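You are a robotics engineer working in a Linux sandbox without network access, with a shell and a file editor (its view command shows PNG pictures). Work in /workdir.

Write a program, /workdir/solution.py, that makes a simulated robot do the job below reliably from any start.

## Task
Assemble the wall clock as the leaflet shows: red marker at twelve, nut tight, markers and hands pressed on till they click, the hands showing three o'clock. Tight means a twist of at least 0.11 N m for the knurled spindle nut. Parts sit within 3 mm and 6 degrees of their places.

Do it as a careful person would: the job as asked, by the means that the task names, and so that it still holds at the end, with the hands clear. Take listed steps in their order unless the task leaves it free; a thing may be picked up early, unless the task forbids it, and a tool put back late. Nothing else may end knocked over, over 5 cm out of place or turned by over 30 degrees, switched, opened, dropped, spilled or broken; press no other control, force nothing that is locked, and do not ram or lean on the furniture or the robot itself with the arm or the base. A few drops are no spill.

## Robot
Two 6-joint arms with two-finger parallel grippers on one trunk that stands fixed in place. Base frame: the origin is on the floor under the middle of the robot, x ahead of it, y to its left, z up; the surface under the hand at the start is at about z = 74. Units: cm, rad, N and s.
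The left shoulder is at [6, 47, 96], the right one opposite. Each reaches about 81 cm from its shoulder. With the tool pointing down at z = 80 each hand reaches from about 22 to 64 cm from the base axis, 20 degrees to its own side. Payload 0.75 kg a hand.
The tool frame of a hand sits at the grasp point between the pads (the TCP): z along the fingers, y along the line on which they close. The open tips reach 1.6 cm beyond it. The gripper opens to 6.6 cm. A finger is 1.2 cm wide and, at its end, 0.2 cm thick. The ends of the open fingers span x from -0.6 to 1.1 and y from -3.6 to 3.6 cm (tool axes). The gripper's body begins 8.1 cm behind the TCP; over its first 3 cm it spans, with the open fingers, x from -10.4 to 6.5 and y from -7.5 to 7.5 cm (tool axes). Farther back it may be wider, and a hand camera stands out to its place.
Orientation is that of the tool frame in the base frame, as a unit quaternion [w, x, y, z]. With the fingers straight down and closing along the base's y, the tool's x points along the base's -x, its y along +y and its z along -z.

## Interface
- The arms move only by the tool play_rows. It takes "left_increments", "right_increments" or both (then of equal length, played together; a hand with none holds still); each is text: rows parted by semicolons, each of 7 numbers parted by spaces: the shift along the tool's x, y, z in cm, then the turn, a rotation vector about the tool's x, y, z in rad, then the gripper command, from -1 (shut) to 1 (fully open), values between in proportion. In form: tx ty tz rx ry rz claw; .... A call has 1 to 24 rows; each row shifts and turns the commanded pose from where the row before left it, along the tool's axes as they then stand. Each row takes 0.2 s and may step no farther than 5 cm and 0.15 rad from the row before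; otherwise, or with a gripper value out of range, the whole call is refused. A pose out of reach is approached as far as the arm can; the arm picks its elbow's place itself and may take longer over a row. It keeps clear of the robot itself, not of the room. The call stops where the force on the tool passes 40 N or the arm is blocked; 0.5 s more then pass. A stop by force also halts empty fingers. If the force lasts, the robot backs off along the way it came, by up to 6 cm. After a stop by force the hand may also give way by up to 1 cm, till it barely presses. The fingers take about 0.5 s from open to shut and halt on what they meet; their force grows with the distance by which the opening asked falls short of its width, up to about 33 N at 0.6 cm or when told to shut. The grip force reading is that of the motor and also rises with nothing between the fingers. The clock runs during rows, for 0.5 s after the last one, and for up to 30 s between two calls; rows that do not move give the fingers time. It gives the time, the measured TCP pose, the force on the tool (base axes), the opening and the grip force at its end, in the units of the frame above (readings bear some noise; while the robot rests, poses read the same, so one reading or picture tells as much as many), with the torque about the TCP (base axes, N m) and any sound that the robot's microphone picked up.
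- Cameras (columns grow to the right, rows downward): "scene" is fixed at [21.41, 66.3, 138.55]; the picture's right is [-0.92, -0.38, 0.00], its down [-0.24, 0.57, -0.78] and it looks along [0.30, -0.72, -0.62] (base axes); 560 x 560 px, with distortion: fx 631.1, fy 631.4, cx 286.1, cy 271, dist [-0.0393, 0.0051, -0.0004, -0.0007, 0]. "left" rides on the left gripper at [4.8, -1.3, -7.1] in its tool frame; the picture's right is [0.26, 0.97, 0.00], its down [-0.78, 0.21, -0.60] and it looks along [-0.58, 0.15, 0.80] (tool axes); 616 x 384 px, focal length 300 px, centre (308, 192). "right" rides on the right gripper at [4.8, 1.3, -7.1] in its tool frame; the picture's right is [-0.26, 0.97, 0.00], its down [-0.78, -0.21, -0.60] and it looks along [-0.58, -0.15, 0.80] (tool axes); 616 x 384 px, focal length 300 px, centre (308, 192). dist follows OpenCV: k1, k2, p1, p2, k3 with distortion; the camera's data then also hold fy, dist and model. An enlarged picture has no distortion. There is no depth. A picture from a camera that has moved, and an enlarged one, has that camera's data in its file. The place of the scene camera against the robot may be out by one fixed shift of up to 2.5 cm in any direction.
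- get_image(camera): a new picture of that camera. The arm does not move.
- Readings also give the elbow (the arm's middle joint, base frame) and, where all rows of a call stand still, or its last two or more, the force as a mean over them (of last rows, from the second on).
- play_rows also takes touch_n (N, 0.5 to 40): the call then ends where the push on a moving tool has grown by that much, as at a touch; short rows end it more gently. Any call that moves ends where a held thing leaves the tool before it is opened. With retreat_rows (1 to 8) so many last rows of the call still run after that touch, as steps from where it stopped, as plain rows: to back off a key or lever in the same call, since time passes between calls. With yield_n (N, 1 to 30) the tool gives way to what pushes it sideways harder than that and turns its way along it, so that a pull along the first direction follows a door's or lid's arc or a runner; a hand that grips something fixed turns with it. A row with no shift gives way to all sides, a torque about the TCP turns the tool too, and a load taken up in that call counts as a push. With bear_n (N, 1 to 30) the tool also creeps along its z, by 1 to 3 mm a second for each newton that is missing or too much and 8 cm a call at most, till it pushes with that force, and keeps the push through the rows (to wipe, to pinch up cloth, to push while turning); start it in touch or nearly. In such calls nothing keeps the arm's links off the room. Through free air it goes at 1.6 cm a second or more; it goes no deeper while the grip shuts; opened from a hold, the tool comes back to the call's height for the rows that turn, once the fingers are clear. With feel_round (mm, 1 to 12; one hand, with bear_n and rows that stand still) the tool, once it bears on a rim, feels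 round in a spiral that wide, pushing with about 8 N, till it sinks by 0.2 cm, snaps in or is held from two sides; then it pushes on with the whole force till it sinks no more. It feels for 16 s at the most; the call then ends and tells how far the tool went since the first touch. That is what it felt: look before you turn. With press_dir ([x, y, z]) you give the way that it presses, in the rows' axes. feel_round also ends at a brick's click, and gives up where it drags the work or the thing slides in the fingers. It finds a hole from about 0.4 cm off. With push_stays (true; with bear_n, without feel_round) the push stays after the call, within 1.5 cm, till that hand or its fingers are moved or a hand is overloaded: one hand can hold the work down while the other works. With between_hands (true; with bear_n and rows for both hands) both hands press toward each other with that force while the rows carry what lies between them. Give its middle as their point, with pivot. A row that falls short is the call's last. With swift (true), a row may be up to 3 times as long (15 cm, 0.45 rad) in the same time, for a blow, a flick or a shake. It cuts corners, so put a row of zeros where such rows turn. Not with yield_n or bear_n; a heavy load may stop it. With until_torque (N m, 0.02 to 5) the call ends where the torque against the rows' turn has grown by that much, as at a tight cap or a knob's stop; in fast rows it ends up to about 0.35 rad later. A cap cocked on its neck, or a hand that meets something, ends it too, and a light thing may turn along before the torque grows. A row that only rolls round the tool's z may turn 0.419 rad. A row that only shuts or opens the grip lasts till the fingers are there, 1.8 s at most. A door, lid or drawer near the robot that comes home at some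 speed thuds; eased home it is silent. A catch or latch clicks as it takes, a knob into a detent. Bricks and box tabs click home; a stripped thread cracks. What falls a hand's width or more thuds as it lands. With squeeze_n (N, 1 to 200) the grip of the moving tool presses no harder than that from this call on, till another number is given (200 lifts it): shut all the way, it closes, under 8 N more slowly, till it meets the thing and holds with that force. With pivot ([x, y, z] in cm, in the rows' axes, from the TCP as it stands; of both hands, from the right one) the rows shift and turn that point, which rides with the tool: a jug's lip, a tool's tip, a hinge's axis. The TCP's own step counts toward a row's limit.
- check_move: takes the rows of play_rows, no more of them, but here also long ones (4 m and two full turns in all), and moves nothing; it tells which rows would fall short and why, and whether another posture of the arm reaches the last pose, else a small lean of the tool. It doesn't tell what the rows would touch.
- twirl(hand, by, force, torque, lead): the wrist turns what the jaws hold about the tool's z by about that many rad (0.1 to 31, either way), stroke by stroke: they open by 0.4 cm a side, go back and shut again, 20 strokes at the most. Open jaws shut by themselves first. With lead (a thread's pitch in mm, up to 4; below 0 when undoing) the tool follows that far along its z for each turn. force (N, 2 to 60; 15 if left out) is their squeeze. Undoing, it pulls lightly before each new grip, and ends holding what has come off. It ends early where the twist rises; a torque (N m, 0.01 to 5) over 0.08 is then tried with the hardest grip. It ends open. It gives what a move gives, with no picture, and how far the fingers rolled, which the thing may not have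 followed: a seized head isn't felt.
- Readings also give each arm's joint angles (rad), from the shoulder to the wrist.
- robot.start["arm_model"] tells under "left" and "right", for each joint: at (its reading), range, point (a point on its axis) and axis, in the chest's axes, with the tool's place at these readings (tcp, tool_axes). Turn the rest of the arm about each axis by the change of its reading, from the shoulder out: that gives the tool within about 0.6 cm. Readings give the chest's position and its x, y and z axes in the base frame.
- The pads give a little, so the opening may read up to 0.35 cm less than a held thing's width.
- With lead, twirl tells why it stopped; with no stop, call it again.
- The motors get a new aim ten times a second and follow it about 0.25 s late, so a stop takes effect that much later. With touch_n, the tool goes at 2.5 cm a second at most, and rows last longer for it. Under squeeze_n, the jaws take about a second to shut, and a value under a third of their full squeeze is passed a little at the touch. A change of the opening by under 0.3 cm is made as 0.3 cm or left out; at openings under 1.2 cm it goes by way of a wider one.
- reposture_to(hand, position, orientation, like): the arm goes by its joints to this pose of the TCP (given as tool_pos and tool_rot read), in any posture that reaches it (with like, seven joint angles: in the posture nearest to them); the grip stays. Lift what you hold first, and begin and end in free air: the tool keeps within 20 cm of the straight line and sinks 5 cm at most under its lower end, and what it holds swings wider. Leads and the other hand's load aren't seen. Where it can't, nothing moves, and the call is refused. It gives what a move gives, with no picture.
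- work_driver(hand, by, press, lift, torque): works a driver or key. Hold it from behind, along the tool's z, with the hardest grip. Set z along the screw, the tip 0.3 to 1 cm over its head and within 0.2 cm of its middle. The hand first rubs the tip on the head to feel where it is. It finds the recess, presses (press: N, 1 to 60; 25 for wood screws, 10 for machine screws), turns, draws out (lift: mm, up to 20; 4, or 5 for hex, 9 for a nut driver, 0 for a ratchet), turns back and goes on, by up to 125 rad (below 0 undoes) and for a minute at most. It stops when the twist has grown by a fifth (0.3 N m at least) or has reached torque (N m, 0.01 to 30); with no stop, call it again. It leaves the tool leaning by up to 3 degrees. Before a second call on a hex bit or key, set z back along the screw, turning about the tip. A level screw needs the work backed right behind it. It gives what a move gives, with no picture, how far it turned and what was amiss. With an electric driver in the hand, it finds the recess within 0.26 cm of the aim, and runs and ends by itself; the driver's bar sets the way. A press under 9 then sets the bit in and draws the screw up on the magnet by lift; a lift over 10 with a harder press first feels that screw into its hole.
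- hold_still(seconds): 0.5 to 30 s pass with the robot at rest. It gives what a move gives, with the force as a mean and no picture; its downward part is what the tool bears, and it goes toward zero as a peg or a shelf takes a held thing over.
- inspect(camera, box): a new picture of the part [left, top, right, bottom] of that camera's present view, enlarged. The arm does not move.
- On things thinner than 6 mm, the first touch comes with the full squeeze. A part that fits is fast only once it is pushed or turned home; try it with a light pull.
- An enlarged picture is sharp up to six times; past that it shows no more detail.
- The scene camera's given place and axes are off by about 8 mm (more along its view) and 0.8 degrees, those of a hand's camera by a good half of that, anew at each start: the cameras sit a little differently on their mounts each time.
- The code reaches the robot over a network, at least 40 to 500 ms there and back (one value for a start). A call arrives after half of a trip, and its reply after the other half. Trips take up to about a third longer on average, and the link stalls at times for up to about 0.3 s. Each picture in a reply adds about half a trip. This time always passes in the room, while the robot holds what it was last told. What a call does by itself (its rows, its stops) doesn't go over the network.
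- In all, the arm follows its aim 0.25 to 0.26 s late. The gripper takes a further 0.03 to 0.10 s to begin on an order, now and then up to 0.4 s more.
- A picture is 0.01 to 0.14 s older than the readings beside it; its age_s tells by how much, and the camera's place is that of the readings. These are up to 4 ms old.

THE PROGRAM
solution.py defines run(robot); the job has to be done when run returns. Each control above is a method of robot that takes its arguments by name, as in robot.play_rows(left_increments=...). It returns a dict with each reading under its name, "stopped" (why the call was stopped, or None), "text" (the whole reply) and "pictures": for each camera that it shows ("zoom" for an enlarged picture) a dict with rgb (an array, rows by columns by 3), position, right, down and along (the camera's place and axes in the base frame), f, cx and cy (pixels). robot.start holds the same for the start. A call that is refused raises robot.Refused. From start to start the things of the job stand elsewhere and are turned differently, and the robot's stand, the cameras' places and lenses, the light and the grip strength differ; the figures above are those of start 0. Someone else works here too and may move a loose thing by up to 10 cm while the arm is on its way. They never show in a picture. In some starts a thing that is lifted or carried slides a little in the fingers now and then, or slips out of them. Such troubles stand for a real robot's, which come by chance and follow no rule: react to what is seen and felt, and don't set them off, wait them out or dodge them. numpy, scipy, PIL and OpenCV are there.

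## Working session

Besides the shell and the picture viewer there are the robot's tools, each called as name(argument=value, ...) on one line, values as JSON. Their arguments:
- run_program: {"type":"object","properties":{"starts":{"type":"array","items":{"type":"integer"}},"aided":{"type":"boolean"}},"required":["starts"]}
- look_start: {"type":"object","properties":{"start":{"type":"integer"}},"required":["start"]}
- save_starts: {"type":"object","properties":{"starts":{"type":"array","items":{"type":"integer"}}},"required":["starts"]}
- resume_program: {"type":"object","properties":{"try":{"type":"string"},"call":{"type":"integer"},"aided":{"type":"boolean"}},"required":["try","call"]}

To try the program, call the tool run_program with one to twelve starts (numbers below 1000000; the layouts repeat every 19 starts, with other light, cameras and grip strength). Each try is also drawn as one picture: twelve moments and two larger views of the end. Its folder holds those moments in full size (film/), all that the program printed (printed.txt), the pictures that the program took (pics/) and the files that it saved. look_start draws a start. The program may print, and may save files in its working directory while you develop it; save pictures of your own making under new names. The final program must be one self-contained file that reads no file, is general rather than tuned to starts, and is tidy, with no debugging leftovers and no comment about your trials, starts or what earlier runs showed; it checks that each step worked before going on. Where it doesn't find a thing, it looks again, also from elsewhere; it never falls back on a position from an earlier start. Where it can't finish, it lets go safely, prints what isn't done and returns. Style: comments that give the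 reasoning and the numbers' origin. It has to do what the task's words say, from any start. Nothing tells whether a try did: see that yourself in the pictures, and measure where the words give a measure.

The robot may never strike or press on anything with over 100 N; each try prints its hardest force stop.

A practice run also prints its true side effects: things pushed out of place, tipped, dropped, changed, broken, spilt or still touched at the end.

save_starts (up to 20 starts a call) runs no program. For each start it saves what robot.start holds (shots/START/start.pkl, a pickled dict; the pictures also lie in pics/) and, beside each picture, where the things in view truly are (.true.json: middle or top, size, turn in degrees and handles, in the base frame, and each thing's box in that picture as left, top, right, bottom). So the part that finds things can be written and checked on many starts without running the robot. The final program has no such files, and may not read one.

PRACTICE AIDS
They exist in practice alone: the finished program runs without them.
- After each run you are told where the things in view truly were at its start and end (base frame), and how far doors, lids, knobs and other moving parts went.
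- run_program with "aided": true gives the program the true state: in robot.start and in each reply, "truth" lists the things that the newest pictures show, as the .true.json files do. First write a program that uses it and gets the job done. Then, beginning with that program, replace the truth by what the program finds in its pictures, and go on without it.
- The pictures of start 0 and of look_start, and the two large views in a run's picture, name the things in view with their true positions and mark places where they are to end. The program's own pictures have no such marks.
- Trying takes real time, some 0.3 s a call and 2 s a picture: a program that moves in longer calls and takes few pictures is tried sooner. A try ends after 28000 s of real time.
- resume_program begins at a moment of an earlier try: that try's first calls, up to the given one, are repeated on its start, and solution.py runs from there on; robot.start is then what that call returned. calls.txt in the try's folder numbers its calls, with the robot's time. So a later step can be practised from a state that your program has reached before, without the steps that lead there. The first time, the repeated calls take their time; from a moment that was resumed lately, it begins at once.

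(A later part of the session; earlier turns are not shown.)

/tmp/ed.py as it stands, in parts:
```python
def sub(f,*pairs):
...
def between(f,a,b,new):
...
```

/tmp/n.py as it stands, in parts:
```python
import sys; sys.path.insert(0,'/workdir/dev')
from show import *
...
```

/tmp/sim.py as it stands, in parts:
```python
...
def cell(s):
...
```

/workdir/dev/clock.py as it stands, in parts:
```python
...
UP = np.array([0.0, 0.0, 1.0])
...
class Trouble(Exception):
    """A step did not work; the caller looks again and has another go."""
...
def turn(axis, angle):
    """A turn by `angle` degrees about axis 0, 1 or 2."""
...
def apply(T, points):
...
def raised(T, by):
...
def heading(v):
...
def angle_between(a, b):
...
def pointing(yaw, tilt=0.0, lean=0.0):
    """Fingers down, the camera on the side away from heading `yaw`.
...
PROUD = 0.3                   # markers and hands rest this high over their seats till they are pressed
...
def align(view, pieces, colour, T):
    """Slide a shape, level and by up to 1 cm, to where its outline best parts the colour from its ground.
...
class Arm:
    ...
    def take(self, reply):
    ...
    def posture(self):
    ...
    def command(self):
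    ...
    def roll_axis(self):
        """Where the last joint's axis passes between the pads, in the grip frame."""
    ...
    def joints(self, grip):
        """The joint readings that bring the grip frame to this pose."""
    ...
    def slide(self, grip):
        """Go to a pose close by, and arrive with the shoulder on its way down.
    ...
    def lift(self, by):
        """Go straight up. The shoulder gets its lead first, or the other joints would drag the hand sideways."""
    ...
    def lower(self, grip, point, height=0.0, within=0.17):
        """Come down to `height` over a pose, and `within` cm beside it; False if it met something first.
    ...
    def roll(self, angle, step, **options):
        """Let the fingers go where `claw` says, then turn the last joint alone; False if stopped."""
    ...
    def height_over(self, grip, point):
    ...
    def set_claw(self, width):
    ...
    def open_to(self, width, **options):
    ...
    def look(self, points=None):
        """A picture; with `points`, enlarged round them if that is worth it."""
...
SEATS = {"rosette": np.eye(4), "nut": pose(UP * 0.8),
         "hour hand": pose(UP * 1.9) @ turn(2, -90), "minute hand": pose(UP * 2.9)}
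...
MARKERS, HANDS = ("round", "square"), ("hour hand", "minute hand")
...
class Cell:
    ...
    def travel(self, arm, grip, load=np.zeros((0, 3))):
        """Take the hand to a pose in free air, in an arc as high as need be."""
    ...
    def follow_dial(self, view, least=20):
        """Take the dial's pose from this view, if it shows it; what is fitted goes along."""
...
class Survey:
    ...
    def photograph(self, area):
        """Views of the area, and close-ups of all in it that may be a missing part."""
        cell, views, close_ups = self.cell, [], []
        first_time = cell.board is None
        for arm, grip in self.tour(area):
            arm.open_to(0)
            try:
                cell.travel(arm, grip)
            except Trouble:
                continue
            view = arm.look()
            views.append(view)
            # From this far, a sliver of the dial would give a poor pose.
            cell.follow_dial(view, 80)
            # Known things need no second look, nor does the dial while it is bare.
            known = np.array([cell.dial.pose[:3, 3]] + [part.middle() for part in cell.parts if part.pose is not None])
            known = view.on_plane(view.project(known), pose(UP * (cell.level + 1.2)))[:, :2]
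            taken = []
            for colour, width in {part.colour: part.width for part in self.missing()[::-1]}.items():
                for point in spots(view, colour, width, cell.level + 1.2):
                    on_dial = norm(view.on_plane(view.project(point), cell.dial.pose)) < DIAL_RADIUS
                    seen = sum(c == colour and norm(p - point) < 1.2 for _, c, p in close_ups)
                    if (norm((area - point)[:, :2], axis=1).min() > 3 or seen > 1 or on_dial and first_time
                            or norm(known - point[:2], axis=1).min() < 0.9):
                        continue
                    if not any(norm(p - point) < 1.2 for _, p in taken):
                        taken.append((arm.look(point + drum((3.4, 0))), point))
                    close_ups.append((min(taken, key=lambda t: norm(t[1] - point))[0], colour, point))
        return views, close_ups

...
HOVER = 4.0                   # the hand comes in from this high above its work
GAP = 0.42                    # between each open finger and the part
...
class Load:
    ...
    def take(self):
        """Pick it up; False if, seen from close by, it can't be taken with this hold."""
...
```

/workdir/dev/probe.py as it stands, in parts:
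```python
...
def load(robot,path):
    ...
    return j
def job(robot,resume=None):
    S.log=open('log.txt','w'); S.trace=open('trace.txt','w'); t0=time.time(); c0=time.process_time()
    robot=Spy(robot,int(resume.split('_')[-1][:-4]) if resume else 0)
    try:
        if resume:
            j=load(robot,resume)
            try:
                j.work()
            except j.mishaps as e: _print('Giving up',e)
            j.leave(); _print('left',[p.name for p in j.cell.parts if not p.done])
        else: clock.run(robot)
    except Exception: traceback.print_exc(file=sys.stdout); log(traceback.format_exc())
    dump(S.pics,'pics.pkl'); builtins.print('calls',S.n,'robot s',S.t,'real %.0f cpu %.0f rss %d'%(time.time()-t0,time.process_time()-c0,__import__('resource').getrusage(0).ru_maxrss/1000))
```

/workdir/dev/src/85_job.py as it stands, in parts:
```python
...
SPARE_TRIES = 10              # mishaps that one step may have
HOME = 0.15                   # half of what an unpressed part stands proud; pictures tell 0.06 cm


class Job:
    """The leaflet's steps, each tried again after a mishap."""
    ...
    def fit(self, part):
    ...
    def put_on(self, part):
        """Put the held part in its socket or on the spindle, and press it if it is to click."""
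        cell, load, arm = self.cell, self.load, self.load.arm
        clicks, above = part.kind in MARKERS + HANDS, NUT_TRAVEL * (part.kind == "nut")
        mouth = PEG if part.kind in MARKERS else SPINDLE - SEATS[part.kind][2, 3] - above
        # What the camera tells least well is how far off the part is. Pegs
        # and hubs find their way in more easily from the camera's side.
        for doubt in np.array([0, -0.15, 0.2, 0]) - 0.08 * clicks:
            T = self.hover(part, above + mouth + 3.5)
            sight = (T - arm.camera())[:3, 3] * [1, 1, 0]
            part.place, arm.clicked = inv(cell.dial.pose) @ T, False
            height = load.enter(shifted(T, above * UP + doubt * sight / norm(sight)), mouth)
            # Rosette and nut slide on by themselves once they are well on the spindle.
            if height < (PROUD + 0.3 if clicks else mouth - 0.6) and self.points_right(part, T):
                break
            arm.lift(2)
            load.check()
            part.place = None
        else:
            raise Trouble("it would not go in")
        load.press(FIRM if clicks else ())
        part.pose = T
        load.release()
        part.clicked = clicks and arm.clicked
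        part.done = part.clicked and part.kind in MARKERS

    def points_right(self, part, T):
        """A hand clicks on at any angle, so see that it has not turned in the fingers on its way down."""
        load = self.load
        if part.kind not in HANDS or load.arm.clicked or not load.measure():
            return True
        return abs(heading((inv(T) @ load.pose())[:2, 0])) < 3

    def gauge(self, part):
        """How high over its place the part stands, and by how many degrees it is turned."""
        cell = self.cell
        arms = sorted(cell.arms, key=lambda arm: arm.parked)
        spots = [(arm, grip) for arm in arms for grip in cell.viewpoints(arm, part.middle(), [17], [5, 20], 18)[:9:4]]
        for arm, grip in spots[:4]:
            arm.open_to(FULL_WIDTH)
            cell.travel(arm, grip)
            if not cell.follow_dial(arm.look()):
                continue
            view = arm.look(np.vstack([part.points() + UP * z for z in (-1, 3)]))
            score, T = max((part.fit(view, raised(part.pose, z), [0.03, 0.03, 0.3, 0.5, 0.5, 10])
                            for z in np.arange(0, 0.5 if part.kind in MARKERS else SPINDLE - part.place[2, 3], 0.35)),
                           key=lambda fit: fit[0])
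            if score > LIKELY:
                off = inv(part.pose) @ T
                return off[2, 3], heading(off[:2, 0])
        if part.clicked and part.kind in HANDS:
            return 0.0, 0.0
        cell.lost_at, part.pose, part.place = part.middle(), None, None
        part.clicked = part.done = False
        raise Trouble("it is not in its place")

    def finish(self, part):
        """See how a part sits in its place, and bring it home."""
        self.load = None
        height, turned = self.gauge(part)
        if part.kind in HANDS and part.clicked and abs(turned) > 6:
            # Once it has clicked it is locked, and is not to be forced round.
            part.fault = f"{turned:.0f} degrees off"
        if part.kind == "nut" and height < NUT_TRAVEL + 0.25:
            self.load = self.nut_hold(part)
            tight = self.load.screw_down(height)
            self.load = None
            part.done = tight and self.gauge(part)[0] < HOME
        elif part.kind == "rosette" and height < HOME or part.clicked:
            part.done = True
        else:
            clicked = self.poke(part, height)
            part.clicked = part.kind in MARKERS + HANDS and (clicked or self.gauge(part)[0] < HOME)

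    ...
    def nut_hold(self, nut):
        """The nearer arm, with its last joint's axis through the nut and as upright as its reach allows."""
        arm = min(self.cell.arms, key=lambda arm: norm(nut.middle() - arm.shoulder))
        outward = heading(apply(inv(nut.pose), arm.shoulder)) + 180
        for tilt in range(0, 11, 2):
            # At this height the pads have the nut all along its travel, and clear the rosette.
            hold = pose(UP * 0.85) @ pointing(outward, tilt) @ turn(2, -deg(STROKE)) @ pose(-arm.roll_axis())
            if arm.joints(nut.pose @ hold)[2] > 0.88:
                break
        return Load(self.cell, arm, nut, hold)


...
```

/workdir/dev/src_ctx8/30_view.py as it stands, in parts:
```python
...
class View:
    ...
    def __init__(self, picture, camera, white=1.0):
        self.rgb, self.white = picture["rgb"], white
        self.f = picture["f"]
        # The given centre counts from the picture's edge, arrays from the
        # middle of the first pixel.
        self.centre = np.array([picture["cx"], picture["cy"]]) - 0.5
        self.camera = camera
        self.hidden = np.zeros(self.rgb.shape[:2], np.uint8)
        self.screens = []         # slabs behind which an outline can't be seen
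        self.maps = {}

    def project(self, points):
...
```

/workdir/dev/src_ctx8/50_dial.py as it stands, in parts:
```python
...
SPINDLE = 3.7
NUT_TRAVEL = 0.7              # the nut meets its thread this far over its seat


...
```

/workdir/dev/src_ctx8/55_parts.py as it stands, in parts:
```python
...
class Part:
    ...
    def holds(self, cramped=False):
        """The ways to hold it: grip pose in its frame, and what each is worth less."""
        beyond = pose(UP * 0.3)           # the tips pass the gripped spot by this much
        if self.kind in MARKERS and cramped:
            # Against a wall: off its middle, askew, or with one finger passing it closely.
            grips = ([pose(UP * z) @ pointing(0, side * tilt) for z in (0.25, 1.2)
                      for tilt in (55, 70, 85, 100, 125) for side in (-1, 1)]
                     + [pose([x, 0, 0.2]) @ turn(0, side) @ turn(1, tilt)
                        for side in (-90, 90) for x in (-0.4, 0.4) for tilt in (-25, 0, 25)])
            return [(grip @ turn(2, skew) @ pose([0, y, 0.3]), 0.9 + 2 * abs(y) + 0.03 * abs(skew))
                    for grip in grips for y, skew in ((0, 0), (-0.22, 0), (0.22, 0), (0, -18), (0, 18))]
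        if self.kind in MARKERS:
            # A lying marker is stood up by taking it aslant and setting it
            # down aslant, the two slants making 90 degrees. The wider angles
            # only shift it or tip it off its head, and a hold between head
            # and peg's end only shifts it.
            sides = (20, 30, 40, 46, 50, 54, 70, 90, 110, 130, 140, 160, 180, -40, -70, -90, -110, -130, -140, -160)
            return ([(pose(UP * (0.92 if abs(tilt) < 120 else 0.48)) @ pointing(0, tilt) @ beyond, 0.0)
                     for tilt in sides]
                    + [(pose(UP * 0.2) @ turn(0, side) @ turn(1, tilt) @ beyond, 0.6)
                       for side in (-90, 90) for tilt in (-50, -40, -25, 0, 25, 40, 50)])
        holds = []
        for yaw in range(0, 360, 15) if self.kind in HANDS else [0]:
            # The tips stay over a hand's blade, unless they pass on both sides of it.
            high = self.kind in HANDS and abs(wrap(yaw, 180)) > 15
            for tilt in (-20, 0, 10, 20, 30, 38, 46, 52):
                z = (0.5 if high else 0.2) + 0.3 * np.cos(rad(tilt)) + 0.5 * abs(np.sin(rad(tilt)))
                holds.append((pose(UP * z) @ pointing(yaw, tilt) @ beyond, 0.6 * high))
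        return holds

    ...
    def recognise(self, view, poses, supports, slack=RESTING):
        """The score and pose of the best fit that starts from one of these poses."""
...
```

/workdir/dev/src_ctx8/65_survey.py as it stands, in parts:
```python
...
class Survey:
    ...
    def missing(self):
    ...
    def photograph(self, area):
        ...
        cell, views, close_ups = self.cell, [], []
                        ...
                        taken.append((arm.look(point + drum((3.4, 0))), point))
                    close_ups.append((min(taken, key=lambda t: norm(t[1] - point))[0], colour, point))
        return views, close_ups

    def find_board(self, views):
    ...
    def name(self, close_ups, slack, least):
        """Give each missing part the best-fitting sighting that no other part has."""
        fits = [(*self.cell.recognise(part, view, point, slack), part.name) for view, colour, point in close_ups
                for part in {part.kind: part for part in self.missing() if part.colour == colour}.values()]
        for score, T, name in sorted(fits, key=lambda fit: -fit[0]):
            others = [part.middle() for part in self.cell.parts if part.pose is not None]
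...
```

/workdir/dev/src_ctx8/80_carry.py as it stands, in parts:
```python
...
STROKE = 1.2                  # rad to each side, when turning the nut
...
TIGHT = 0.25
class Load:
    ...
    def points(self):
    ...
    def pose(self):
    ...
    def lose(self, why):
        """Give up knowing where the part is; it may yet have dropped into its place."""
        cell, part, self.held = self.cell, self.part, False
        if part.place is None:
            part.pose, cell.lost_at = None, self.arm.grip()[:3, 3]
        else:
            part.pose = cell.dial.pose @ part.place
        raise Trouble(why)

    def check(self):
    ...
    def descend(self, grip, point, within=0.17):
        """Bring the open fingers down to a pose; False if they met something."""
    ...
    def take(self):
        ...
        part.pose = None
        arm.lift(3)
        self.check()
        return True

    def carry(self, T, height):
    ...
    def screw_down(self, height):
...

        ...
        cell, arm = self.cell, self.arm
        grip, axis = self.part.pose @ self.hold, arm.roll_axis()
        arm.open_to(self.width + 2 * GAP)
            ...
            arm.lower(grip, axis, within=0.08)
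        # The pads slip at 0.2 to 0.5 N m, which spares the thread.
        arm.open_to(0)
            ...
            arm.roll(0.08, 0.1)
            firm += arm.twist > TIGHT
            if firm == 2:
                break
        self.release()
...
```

```bash
cd /workdir/dev; cat > /tmp/e.py <<'EOF'
import sys; sys.path.insert(0,'/workdir/dev')
from ed import *
sub('55_parts.py',
'''            # The tips stay over a hand's blade, unless they pass on both sides of it.
''','''            # Unless the tips pass on both sides of a hand's blade they stay over it, on just 3 mm of the hub.
''',
'''@ beyond, 0.6 * high))
''','''@ beyond, 1.5 * high + 0.5 * (tilt > 50)))
''',
'''            for tilt in (-20, 0, 10, 20, 30, 38, 46, 52):
''','''            # Past 50 degrees the camera sees it edge on, which tells less.
            for tilt in (-20, 0, 10, 20, 30, 38, 46, 52):
''')
sub('65_survey.py',
'''                    close_ups.append((min(taken, key=lambda t: norm(t[1] - point))[0], colour, point))
''','''                    close_ups.append((min(taken, key=lambda t: norm(t[1] - point))[0], colour, point))
            view.maps.clear()
''',
'''        fits = [(*self.cell.recognise(part, view, point, slack), part.name) for view, colour, point in close_ups
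                for part in {part.kind: part for part in self.missing() if part.colour == colour}.values()]
''','''        fits = []
        for view, colour, point in close_ups:
            fits += [(*self.cell.recognise(part, view, point, slack), part.name)
                     for part in {part.kind: part for part in self.missing() if part.colour == colour}.values()]
            view.maps.clear()
''')
sub('30_view.py','''        self.maps = {}
''','''        self.maps = {}            # what has been worked out from it; some 10 MB
''')
sub('80_carry.py',
'''        cell, part, self.held = self.cell, self.part, False
        if part.place is None:
            part.pose, cell.lost_at = None, self.arm.grip()[:3, 3]
''','''        cell, part, self.held = self.cell, self.part, False
        here = self.arm.grip()[:3, 3]
        if part.kind in SEATS and norm((here - cell.dial.pose[:3, 3])[:2]) < 4:
            part.place = SEATS[part.kind]
        if part.place is None:
            part.pose, cell.lost_at = None, here
''',
'''        arm.lift(3)
        self.check()
        self.part.place = None
''','''        arm.lift(3 if self.part.place is None else SPINDLE + 1.5)
        self.check()
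        self.part.place = None
''')
between('80_carry.py','        grip, axis = self.part.pose @ self.hold, arm.roll_axis()','        # The pads slip at',
'''        axis = arm.roll_axis()

        def grip():
            # The tips keep as far from the rosette as the nut lets them.
            return raised(self.part.pose @ self.hold, max(height - 0.2, 0))

        arm.open_to(self.width + 2 * GAP)
        cell.travel(arm, raised(grip(), HOVER))
        if not self.descend(grip(), axis, 0.08):
            raise Trouble("the fingers met something on their way down")
        start, seated = arm.posture()[5], False
        while not seated:
            if height < -0.3:
                raise Trouble("it turns and turns")
            arm.set_claw(0)
            # Friction alone may end a stroke, so the nut's stop is felt for only in the last 2 mm.
            seated = not arm.roll(2 * STROKE, 0.4, squeeze_n=8, **({"until_torque": 0.07} if height < 0.2 else {}))
            self.check()
            height -= PITCH * (arm.posture()[5] - start) / (2 * np.pi)
            arm.set_claw(self.width + 2 * GAP)
            arm.roll(start - arm.command()[5], 0.4, squeeze_n=200)
            # Tips that drag on the rosette shove the dial, and feel like a tight nut.
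            if apply(inv(self.part.pose) @ arm.grip(), axis)[2] < 0.55 + 1.2 * np.sin(tilt) or arm.height_over(grip(), axis) < -0.45:
                arm.slide(raised(grip(), 0.7))
            arm.lower(grip(), axis, within=0.08)
''')
EOF
python3 /tmp/e.py; cat > /tmp/nt.py <<'EOF'
import sys; sys.path.insert(0,'/workdir/dev')
from show import *
for d in sorted(glob.glob('/workdir/runs/04[3-5]_*/')):
    fs=sorted(glob.glob(d+'job_*.pkl'),key=lambda f:int(f.split('_')[-1][:-4]))
    if not fs: continue
    j=pickle.load(open(fs[-1],'rb')); c=j.cell; T=c.dial.pose@SEATS['nut']
    arm=min(c.arms,key=lambda a:norm(T[:3,3]-a.shoulder)); outward=heading(apply(inv(T),arm.shoulder))+180
    print(d[14:-1],T[:3,3].round(1),arm.side,'dial tilt %.1f'%angle_between(T[:3,2],UP),[round(float(arm.joints(T@pose(UP*.85)@pointing(outward,t)@turn(2,-deg(STROKE))@pose(-arm.roll_axis()))[2]),2) for t in range(0,11,2)])
EOF
python3 /tmp/nt.py; python3 /tmp/n.py
```

```text
Traceback (most recent call last):
  File "/tmp/nt.py", line 2, in <module>
    from show import *
  File "/workdir/dev/show.py", line 2, in <module>
    from probe import *
  File "/workdir/dev/probe.py", line 3, in <module>
    import clock
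  File "/workdir/dev/clock.py", line 18, in <module>
    from scipy.optimize import least_squares
  File "scipy/linalg/_cythonized_array_utils.pyx", line 11, in init scipy.linalg._cythonized_array_utils
  File "/tmp/nt.py", line 3, in <module>
    for d in sorted(glob.glob('/workdir/runs/04[3-5]_*/')):
                    ^^^^
NameError: name 'glob' is not defined. Did you forget to import 'glob'?
Traceback (most recent call last):
  File "/tmp/n.py", line 2, in <module>
    from show import *
  File "/workdir/dev/show.py", line 2, in <module>
    from probe import *
  File "/workdir/dev/probe.py", line 3, in <module>
    import clock
  File "/workdir/dev/clock.py", line 18, in <module>
    from scipy.optimize import least_squares
  File "scipy/linalg/_cythonized_array_utils.pyx", line 11, in init scipy.linalg._cythonized_array_utils
  File "/tmp/nt.py", line 3, in <module>
    for d in sorted(glob.glob('/workdir/runs/04[3-5]_*/')):
                    ^^^^
NameError: name 'glob' is not defined. Did you forget to import 'glob'?
```

```bash
mv /tmp/nt.py /tmp/nuttilt.py; rm -f /tmp/__pycache__/nt.*; python3 /tmp/nuttilt.py; python3 /tmp/n.py
```

```text
043_start12 [49.1 -8.9 78.3] right dial tilt 0.1 [0.83, 0.9, 0.97, 1.04, 1.09, 1.15]
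043_start13 [41.3 -1.5 78.2] right dial tilt 0.1 [0.81, 0.89, 0.96, 1.02, 1.08, 1.14]
043_start16 [39.1 -0.7 77.7] right dial tilt 0.7 [0.91, 0.98, 1.04, 1.1, 1.15, 1.2]
043_start17 [ 36.2 -12.3  77.9] right dial tilt 4.6 [1.67, 1.7, 1.74, 1.78, 1.81, 1.84]
043_start18 [49.2 -7.6 78.1] right dial tilt 0.1 [0.67, 0.76, 0.84, 0.92, 0.98, 1.05]
043_start4 [39.9  1.6 78.1] left dial tilt 1.7 [0.94, 1.0, 1.06, 1.12, 1.17, 1.22]
043_start6 [44.2  1.4 78.2] left dial tilt 0.2 [0.5, 0.63, 0.74, 0.82, 0.9, 0.97]
043_start9 [42.9 -6.3 77.8] right dial tilt 1.6 [1.09, 1.15, 1.2, 1.25, 1.3, 1.34]
044_start1 [37.8 -7.8 78.1] right dial tilt 3.1 [1.39, 1.43, 1.47, 1.51, 1.55, 1.59]
044_start13 [41.2 -1.5 78.3] right dial tilt 0.1 [0.81, 0.89, 0.96, 1.02, 1.08, 1.14]
044_start14 [40.7 -8.2 78.2] right dial tilt 0.2 [1.25, 1.3, 1.34, 1.39, 1.43, 1.47]
044_start15 [46.9 -3.  78.2] right dial tilt 0.3 [0.45, 0.6, 0.71, 0.8, 0.88, 0.95]
044_start3 [ 50.  -12.6  78.2] right dial tilt 0.3 [0.98, 1.04, 1.1, 1.15, 1.21, 1.26]
044_start7 [ 48.1 -10.9  78.1] right dial tilt 0.2 [1.0, 1.06, 1.11, 1.17, 1.22, 1.27]
044_start9 [42.8 -6.4 77.8] right dial tilt 1.6 [1.11, 1.16, 1.21, 1.26, 1.31, 1.35]
045_start19 [49.8 -4.8 78.1] right dial tilt 0.2 [0.2, 0.44, 0.6, 0.71, 0.8, 0.88]
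045_start21 [48.9 -5.6 78.1] right dial tilt 0.1 [0.55, 0.67, 0.77, 0.85, 0.93, 0.99]
045_start24 [49.8 -8.  78.2] right dial tilt 0.1 [0.66, 0.76, 0.84, 0.92, 0.99, 1.05]
045_start26 [ 48.1 -10.9  78.2] right dial tilt 0.1 [1.01, 1.07, 1.13, 1.18, 1.23, 1.28]
045_start28 [42.9 -6.4 77.8] right dial tilt 1.6 [1.1, 1.15, 1.21, 1.26, 1.3, 1.35]
045_start32 [41.2 -1.5 78.2] right dial tilt 0.2 [0.81, 0.89, 0.96, 1.02, 1.08, 1.14]
045_start35 [39.1 -0.7 77.7] right dial tilt 1.0 [0.92, 0.99, 1.05, 1.11, 1.16, 1.21]
043_start12 r axis [-3.9 -0.2] q2 0.91 True calls 106 roll mv rms 2.1 max 8.1 []
043_start16 r axis [-3.5 -0. ] q2 0.89 True calls 115 roll mv rms 1.6 max 4.1 []
043_start17 r axis [-3.4 -0.2] q2 1.66 True calls 91 roll mv rms 1.5 max 7.0 []
043_start18 r axis [-3.2  0.2] q2 0.92 True calls 89 roll mv rms 1.7 max 4.2 []
043_start4 l axis [-3.7  0.8] q2 0.91 True calls 94 roll mv rms 1.1 max 2.2 []
043_start6 l axis [-3.9 -1. ] q2 0.89 False calls 143 roll mv rms 2.0 max 5.0 []
044_start1 r axis [-3.6 -0.2] q2 1.38 True calls 86 roll mv rms 1.2 max 4.1 []
044_start14 r axis [-3.6  0. ] q2 1.25 True calls 74 roll mv rms 0.8 max 1.4 []
044_start15 r axis [-3.3 -0.1] q2 0.92 False calls 137 roll mv rms 2.2 max 9.9 []
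044_start3 r axis [-3. -0.] q2 0.98 True calls 84 roll mv rms 1.9 max 7.6 []
044_start7 r axis [-3.3 -0.3] q2 0.99 True calls 86 roll mv rms 1.2 max 3.2 []
044_start9 r axis [-3.8 -0.1] q2 1.08 False calls 159 roll mv rms 1.5 max 6.4 []
045_start19 r axis [-3.5 -0.1] q2 0.89 False calls 173 roll mv rms 3.7 max 14.9 [' True 5 8 1 [ 0.1 -0.   0.4]']
045_start21 r axis [-3.8 -0.3] q2 0.90 True calls 122 roll mv rms 3.3 max 13.5 []
045_start24 r axis [-3.   0.1] q2 0.91 True calls 87 roll mv rms 1.5 max 3.6 []
045_start26 r axis [-3.6  0.1] q2 1.01 True calls 99 roll mv rms 1.2 max 2.2 []
045_start28 r axis [-3.1 -0.1] q2 1.11 True calls 111 roll mv rms 1.4 max 3.6 []
045_start32 r axis [-3.4 -0.2] q2 0.88 True calls 101 roll mv rms 1.7 max 6.4 []
045_start35 r axis [-3.7  0.1] q2 0.94 True calls 99 roll mv rms 1.2 max 4.5 []
```

```bash
cd /workdir/dev; cat > /tmp/e.py <<'EOF'
import sys; sys.path.insert(0,'/workdir/dev')
from ed import *
between('80_carry.py','        axis = arm.roll_axis()\n','        # The pads slip at',
'''        lowest, axis = self.part.pose @ self.hold, arm.roll_axis()
        # Tips that drag on the rosette shove the dial, and feel like a tight
        # nut. So they keep as high as the nut lets them, and go down with it.
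        grip = raised(lowest, max(height - 0.2, 0))
        arm.open_to(self.width + 2 * GAP)
        cell.travel(arm, raised(grip, HOVER))
        if not self.descend(grip, axis, 0.08):
            raise Trouble("the fingers met something on their way down")
        start, seated = arm.posture()[5], False
        while not seated:
            if height < -0.3:
                raise Trouble("it turns and turns")
            arm.set_claw(0)
            # Friction alone may end a stroke, so the nut's stop is felt for only in the last 2 mm.
            seated = not arm.roll(2 * STROKE, 0.4, squeeze_n=8, **({"until_torque": 0.07} if height < 0.2 else {}))
            self.check()
            height -= PITCH * (arm.posture()[5] - start) / (2 * np.pi)
            grip = raised(lowest, max(height - 0.2, 0))
            arm.set_claw(self.width + 2 * GAP)
            arm.roll(start - arm.command()[5], 0.4, squeeze_n=200)
            if arm.height_over(lowest, axis) < -0.28:
                arm.slide(raised(grip, 0.7))
            arm.lower(grip, axis, within=0.08)
''')
sub('80_carry.py',
'''            firm += arm.twist > TIGHT
            if firm == 2:
''','''            firm += arm.twist > TIGHT
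            if firm == 2 or arm.width < self.width - 0.3:
''')
sub('50_dial.py','''NUT_TRAVEL = 0.7              # the nut meets its thread this far over its seat
''','''NUT_TRAVEL, PITCH = 0.7, 0.125        # the nut meets its thread this far over its seat; cm a turn
''')
sub('85_job.py',
'''HOME = 0.15                   # half of what an unpressed part stands proud; pictures tell 0.06 cm
''','''HOME = 0.15                   # half of what an unpressed part stands proud; pictures tell 0.06 cm
NUT_HOME = 0.32               # brass on orange gives a poor edge: a seated nut reads up to 0.2 cm high
TRUE = 3                      # degrees that a hand may be off before it is pressed; half of what is allowed
''',
'''        if part.place is None:
            # A dropped marker may have landed in a socket that is right for it.
''','''        if part.place is None and part.kind not in HANDS:
            # If it was dropped, it may have landed in a place that is right for it.
''',
'''            arm.lift(2)
''','''            arm.lift(mouth - height + 2.5)
''',
'''load.pose())[:2, 0])) < 3
''','''load.pose())[:2, 0])) < TRUE
''',
'''            if not cell.follow_dial(arm.look()):
                continue
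            view = arm.look(np.vstack([part.points() + UP * z for z in (-1, 3)]))
            score, T = max((part.fit(view, raised(part.pose, z), [0.03, 0.03, 0.3, 0.5, 0.5, 10])
''','''            view = arm.look()
            if not cell.follow_dial(view):
                continue
            T = part.pose
            if part.kind in HANDS and not part.clicked:
                # Loose on the spindle, it may point any way.
                T = max((T @ turn(2, yaw) for yaw in range(0, 360, 3)),
                        key=lambda T: align(view, part.pieces, part.colour, raised(T, 2 * PROUD))[0])
            view = arm.look(np.vstack([part.points(T) + UP * z for z in (-1, 3)]))
            score, T = max((part.fit(view, raised(T, z), [0.03, 0.03, 0.3, 0.5, 0.5, 10])
''',
'''        if part.kind in HANDS and part.clicked and abs(turned) > 6:
''','''        if part.kind in HANDS and not part.clicked and abs(turned) > TRUE:
            part.pose, part.place = raised(part.pose, height) @ turn(2, turned), None
            raise Trouble("it points the wrong way")
        if part.kind in HANDS and abs(turned) > 2 * TRUE:
''',
'''        if part.kind == "nut" and height < NUT_TRAVEL + 0.25:
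''','''        if part.kind == "nut" and height < NUT_TRAVEL + NUT_HOME:
''',
'''self.gauge(part)[0] < HOME
        elif''','''self.gauge(part)[0] < NUT_HOME
        elif''',
'''[2] > 0.88:''','''[2] > 0.78:''')
EOF
python3 /tmp/e.py; ./build.sh; grep -h -A1 "move brass" -A6 /workdir/runs/04[1-5]_*/log.txt | grep gauge | awk '{print $4,$5}' | tr '\n' ' '; ls /workdir/runs/045_start35/pics | sed -n 1,5p; ls /workdir/runs/045_start35/pics | wc -l
```

```text
[0.77 1.46] [ 0.76 [0.77 0.36] [ 0.75 [ 0.75 [0.89 0.69] [0.79 1.54] [ 0.76 [ 0.84 [0.79 0.55] [0.78 1.26] [0.77 0.93] [ 0.74 [ 0.77 [ 0.79 [0.85 1.09] [0.78 0.82] [ 0.77 [ 0.8 [ 0.76 [0.78 0.47] [ 0.75 [0.79 0.88] [0.76 0.6 000_left.json
000_left.png
000_right.json
000_right.png
000_scene.json
2388
```

```bash
cd /workdir; python3 - <<'EOF'
s=open('dev/probe.py').read()
s=s.replace("def job(robot,resume=None):","def job(robot,resume=None,tweak=None):").replace("            j=load(robot,resume)\n","            j=load(robot,resume)\n            if tweak: tweak(j,robot)\n")
open('dev/probe.py','w').write(s)
EOF
cat > solution.py <<'EOF'
import sys; sys.path.insert(0,'/workdir/dev')
import probe, clock
def tweak(j,robot):
    for a in j.cell.arms:
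        a.take(robot.start); a.aim,a.anchored=a.tool,False
    p=[p for p in j.cell.parts if p.kind=='hour hand'][0]
    p.place=clock.SEATS[p.kind]; p.pose=j.cell.dial.pose@p.place
def run(robot): probe.job(robot,'/workdir/runs/045_start35/job_872.pkl',tweak)
EOF
```

```text
(no output)
```

resume_program(try="045_start35", call=910, aided=true)

```text
start 35: the program ran to its end; ended at 1583 s after 86 calls; force stops 0; side effects: none; picture: runs/046_start35/film.png
truly, at the start (base frame, cm): terrazzo clock dial middle [39.4, -0.5, 77.9], turned 8.0 degrees; centre rosette middle [61.5, 15.1, 76.3], turned -90.0 degrees; round hour marker middle [44.8, 13.6, 75.7], turned -133.0 degrees; round hour marker middle [45.3, 32.0, 75.7], turned 143.0 degrees; yellow square hour marker middle [54.1, 28.6, 75.8], turned 112.0 degrees; round hour marker middle [51.0, 17.6, 76.6], turned -90.0 degrees; round hour marker middle [51.0, 22.8, 76.6], turned -90.0 degrees; green square hour marker middle [50.7, -19.4, 76.6], turned -90.0 degrees; round hour marker middle [36.2, -19.5, 75.7], turned 150.0 degrees; round hour marker middle [39.1, -25.1, 75.7], turned 80.0 degrees; blue square hour marker middle [39.9, 19.4, 75.8], turned -47.0 degrees; round hour marker middle [50.7, -24.6, 76.6], turned -90.0 degrees; round hour marker middle [53.6, -32.4, 75.7], turned -73.0 degrees; red square hour marker middle [39.6, -29.1, 75.8], turned -101.0 degrees; knurled spindle nut middle [61.5, 23.6, 76.4], turned -90.0 degrees; short hour hand middle [62.1, -15.2, 76.3], turned -55.0 degrees
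truly, at the end (base frame, cm): terrazzo clock dial middle [39.1, -0.5, 77.9], turned 7.0 degrees; centre rosette middle [39.1, -0.5, 77.8], turned -18.0 degrees; round hour marker middle [30.8, 3.0, 77.4], turned 33.0 degrees; round hour marker middle [42.6, 7.8, 77.7], turned -171.0 degrees; yellow square hour marker middle [48.1, 0.7, 77.8], turned 97.0 degrees; round hour marker middle [46.3, 5.0, 77.8], turned -137.0 degrees; round hour marker middle [32.0, -5.9, 77.4], turned 178.0 degrees; green square hour marker middle [40.3, -9.4, 77.6], turned -82.0 degrees; round hour marker middle [47.4, -4.0, 77.8], turned -58.0 degrees; round hour marker middle [35.7, -8.8, 77.5], turned 134.0 degrees; blue square hour marker middle [30.2, -1.6, 77.4], turned 97.0 degrees; round hour marker middle [33.7, 6.7, 77.5], turned 12.0 degrees; round hour marker middle [44.6, -7.6, 77.7], turned -24.0 degrees; red square hour marker middle [38.0, 8.5, 77.6], turned -173.0 degrees; knurled spindle nut middle [39.1, -0.5, 78.7], turned -86.0 degrees; short hour hand middle [40.6, -0.3, 79.8], turned 7.0 degrees
881 Trying again (hour hand): it points the wrong way
958 left []
calls 958 robot s 1582.4 real 211 cpu 4 rss 256
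```

```bash
cd /workdir; cat runs/046_start35/log.txt | cut -c1-170
```

```text
 872    0.0 FIT black hour hand try 1
 881 1468.3    gauge [  0.19 -56.81] vs truth [4 12 -6] tilt 0/1
 881 1468.3 !! Trying again (hour hand): it points the wrong way
 881 1468.3 FIT black hour hand try 2
 881 1468.3   move black hour hand left from [39.1 -0.7 79.5] tilt 0 hold 20 
 886 1480.6    see True moved -1 1 0 0.98 vs truth [-2 -2 -4] tilt 0/1
 891 1488.3    down True [ 0.3 -0.8 -0.3] F -1 0 2 calls 5 q2 1.34
 896 1494.4    inhand True [-0.4 -0.  -0.7] [ 1.3 -0.6 -0.4] 1.00 w 1.28
 912 1513.2    enter [-1.2  0.1  3. ] F 3 -8 8 pushes 1 calls 16 q2 1.02 q4 1.17 tilt 20 hour 9
 913 1513.2    inhand True [ 0.  -0.1 -0.3] [-0.  -0.2  0.5] 1.00 w 1.28
 917 1518.8    HEARD ['heard: snap']
 918 1519.9    press True [25] sank 1.5
 924 1526.6    gauge [ 0.   -0.42] vs truth [0 -2 -5] tilt 0/1
 924 1526.6 FIT teal minute hand try 1
 924 1526.6   move teal minute hand right from [ 60.7 -25.9  75.9] tilt 0 hold 38 
 928 1536.9    see True moved 0 2 0 0.99 no truth
 936 1548.0    down True [-0.6 -0.4 -0.1] F 0 1 2 calls 8 q2 0.98
 942 1559.0    inhand True [0.3 0.3 0.2] [-2.2  1.8  0.2] 0.82 w 1.3
 947 1566.1    enter [ 0.1 -1.2  2.6] F -3 -2 4 pushes 0 calls 5 q2 1.41 q4 0.85 tilt 39 hour 6
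 948 1566.1    inhand True [-0.1 -0.   0.3] [-0.2 -0.2  0.2] 0.83 w 1.28
 950 1569.2    HEARD ['heard: snap']
 951 1570.2    press True [18] sank 1.4
 957 1576.8    gauge [0.01 0.09] no truth
 958 1582.4 !! left []
```

View /workdir/runs/046_start35/film.png

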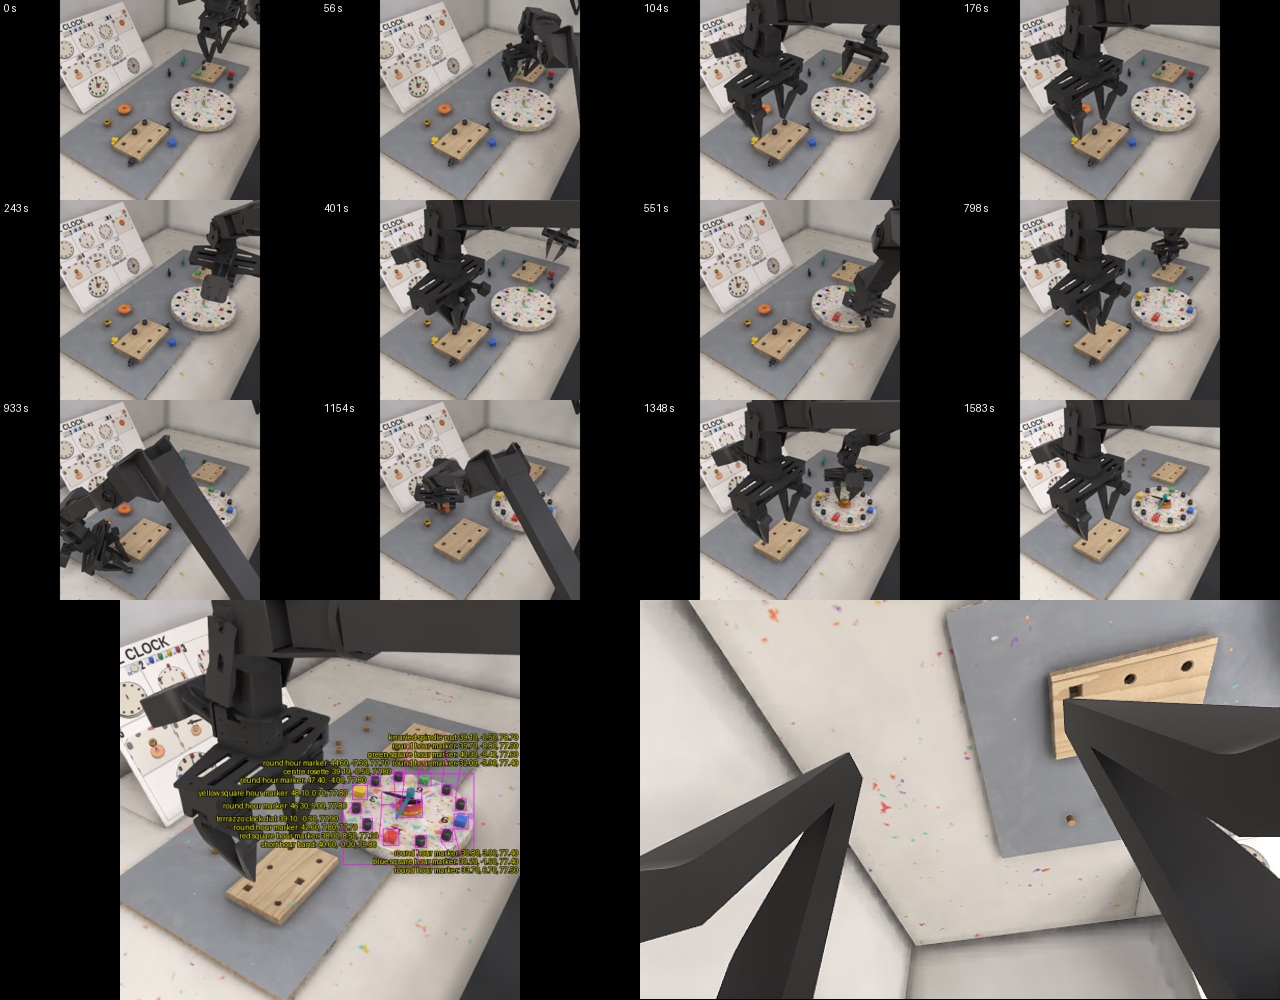

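```bash
cd /workdir; cp dev/clock.py solution.py; cp -r dev/src dev/src_ctx9
```

```text
(no output)
```

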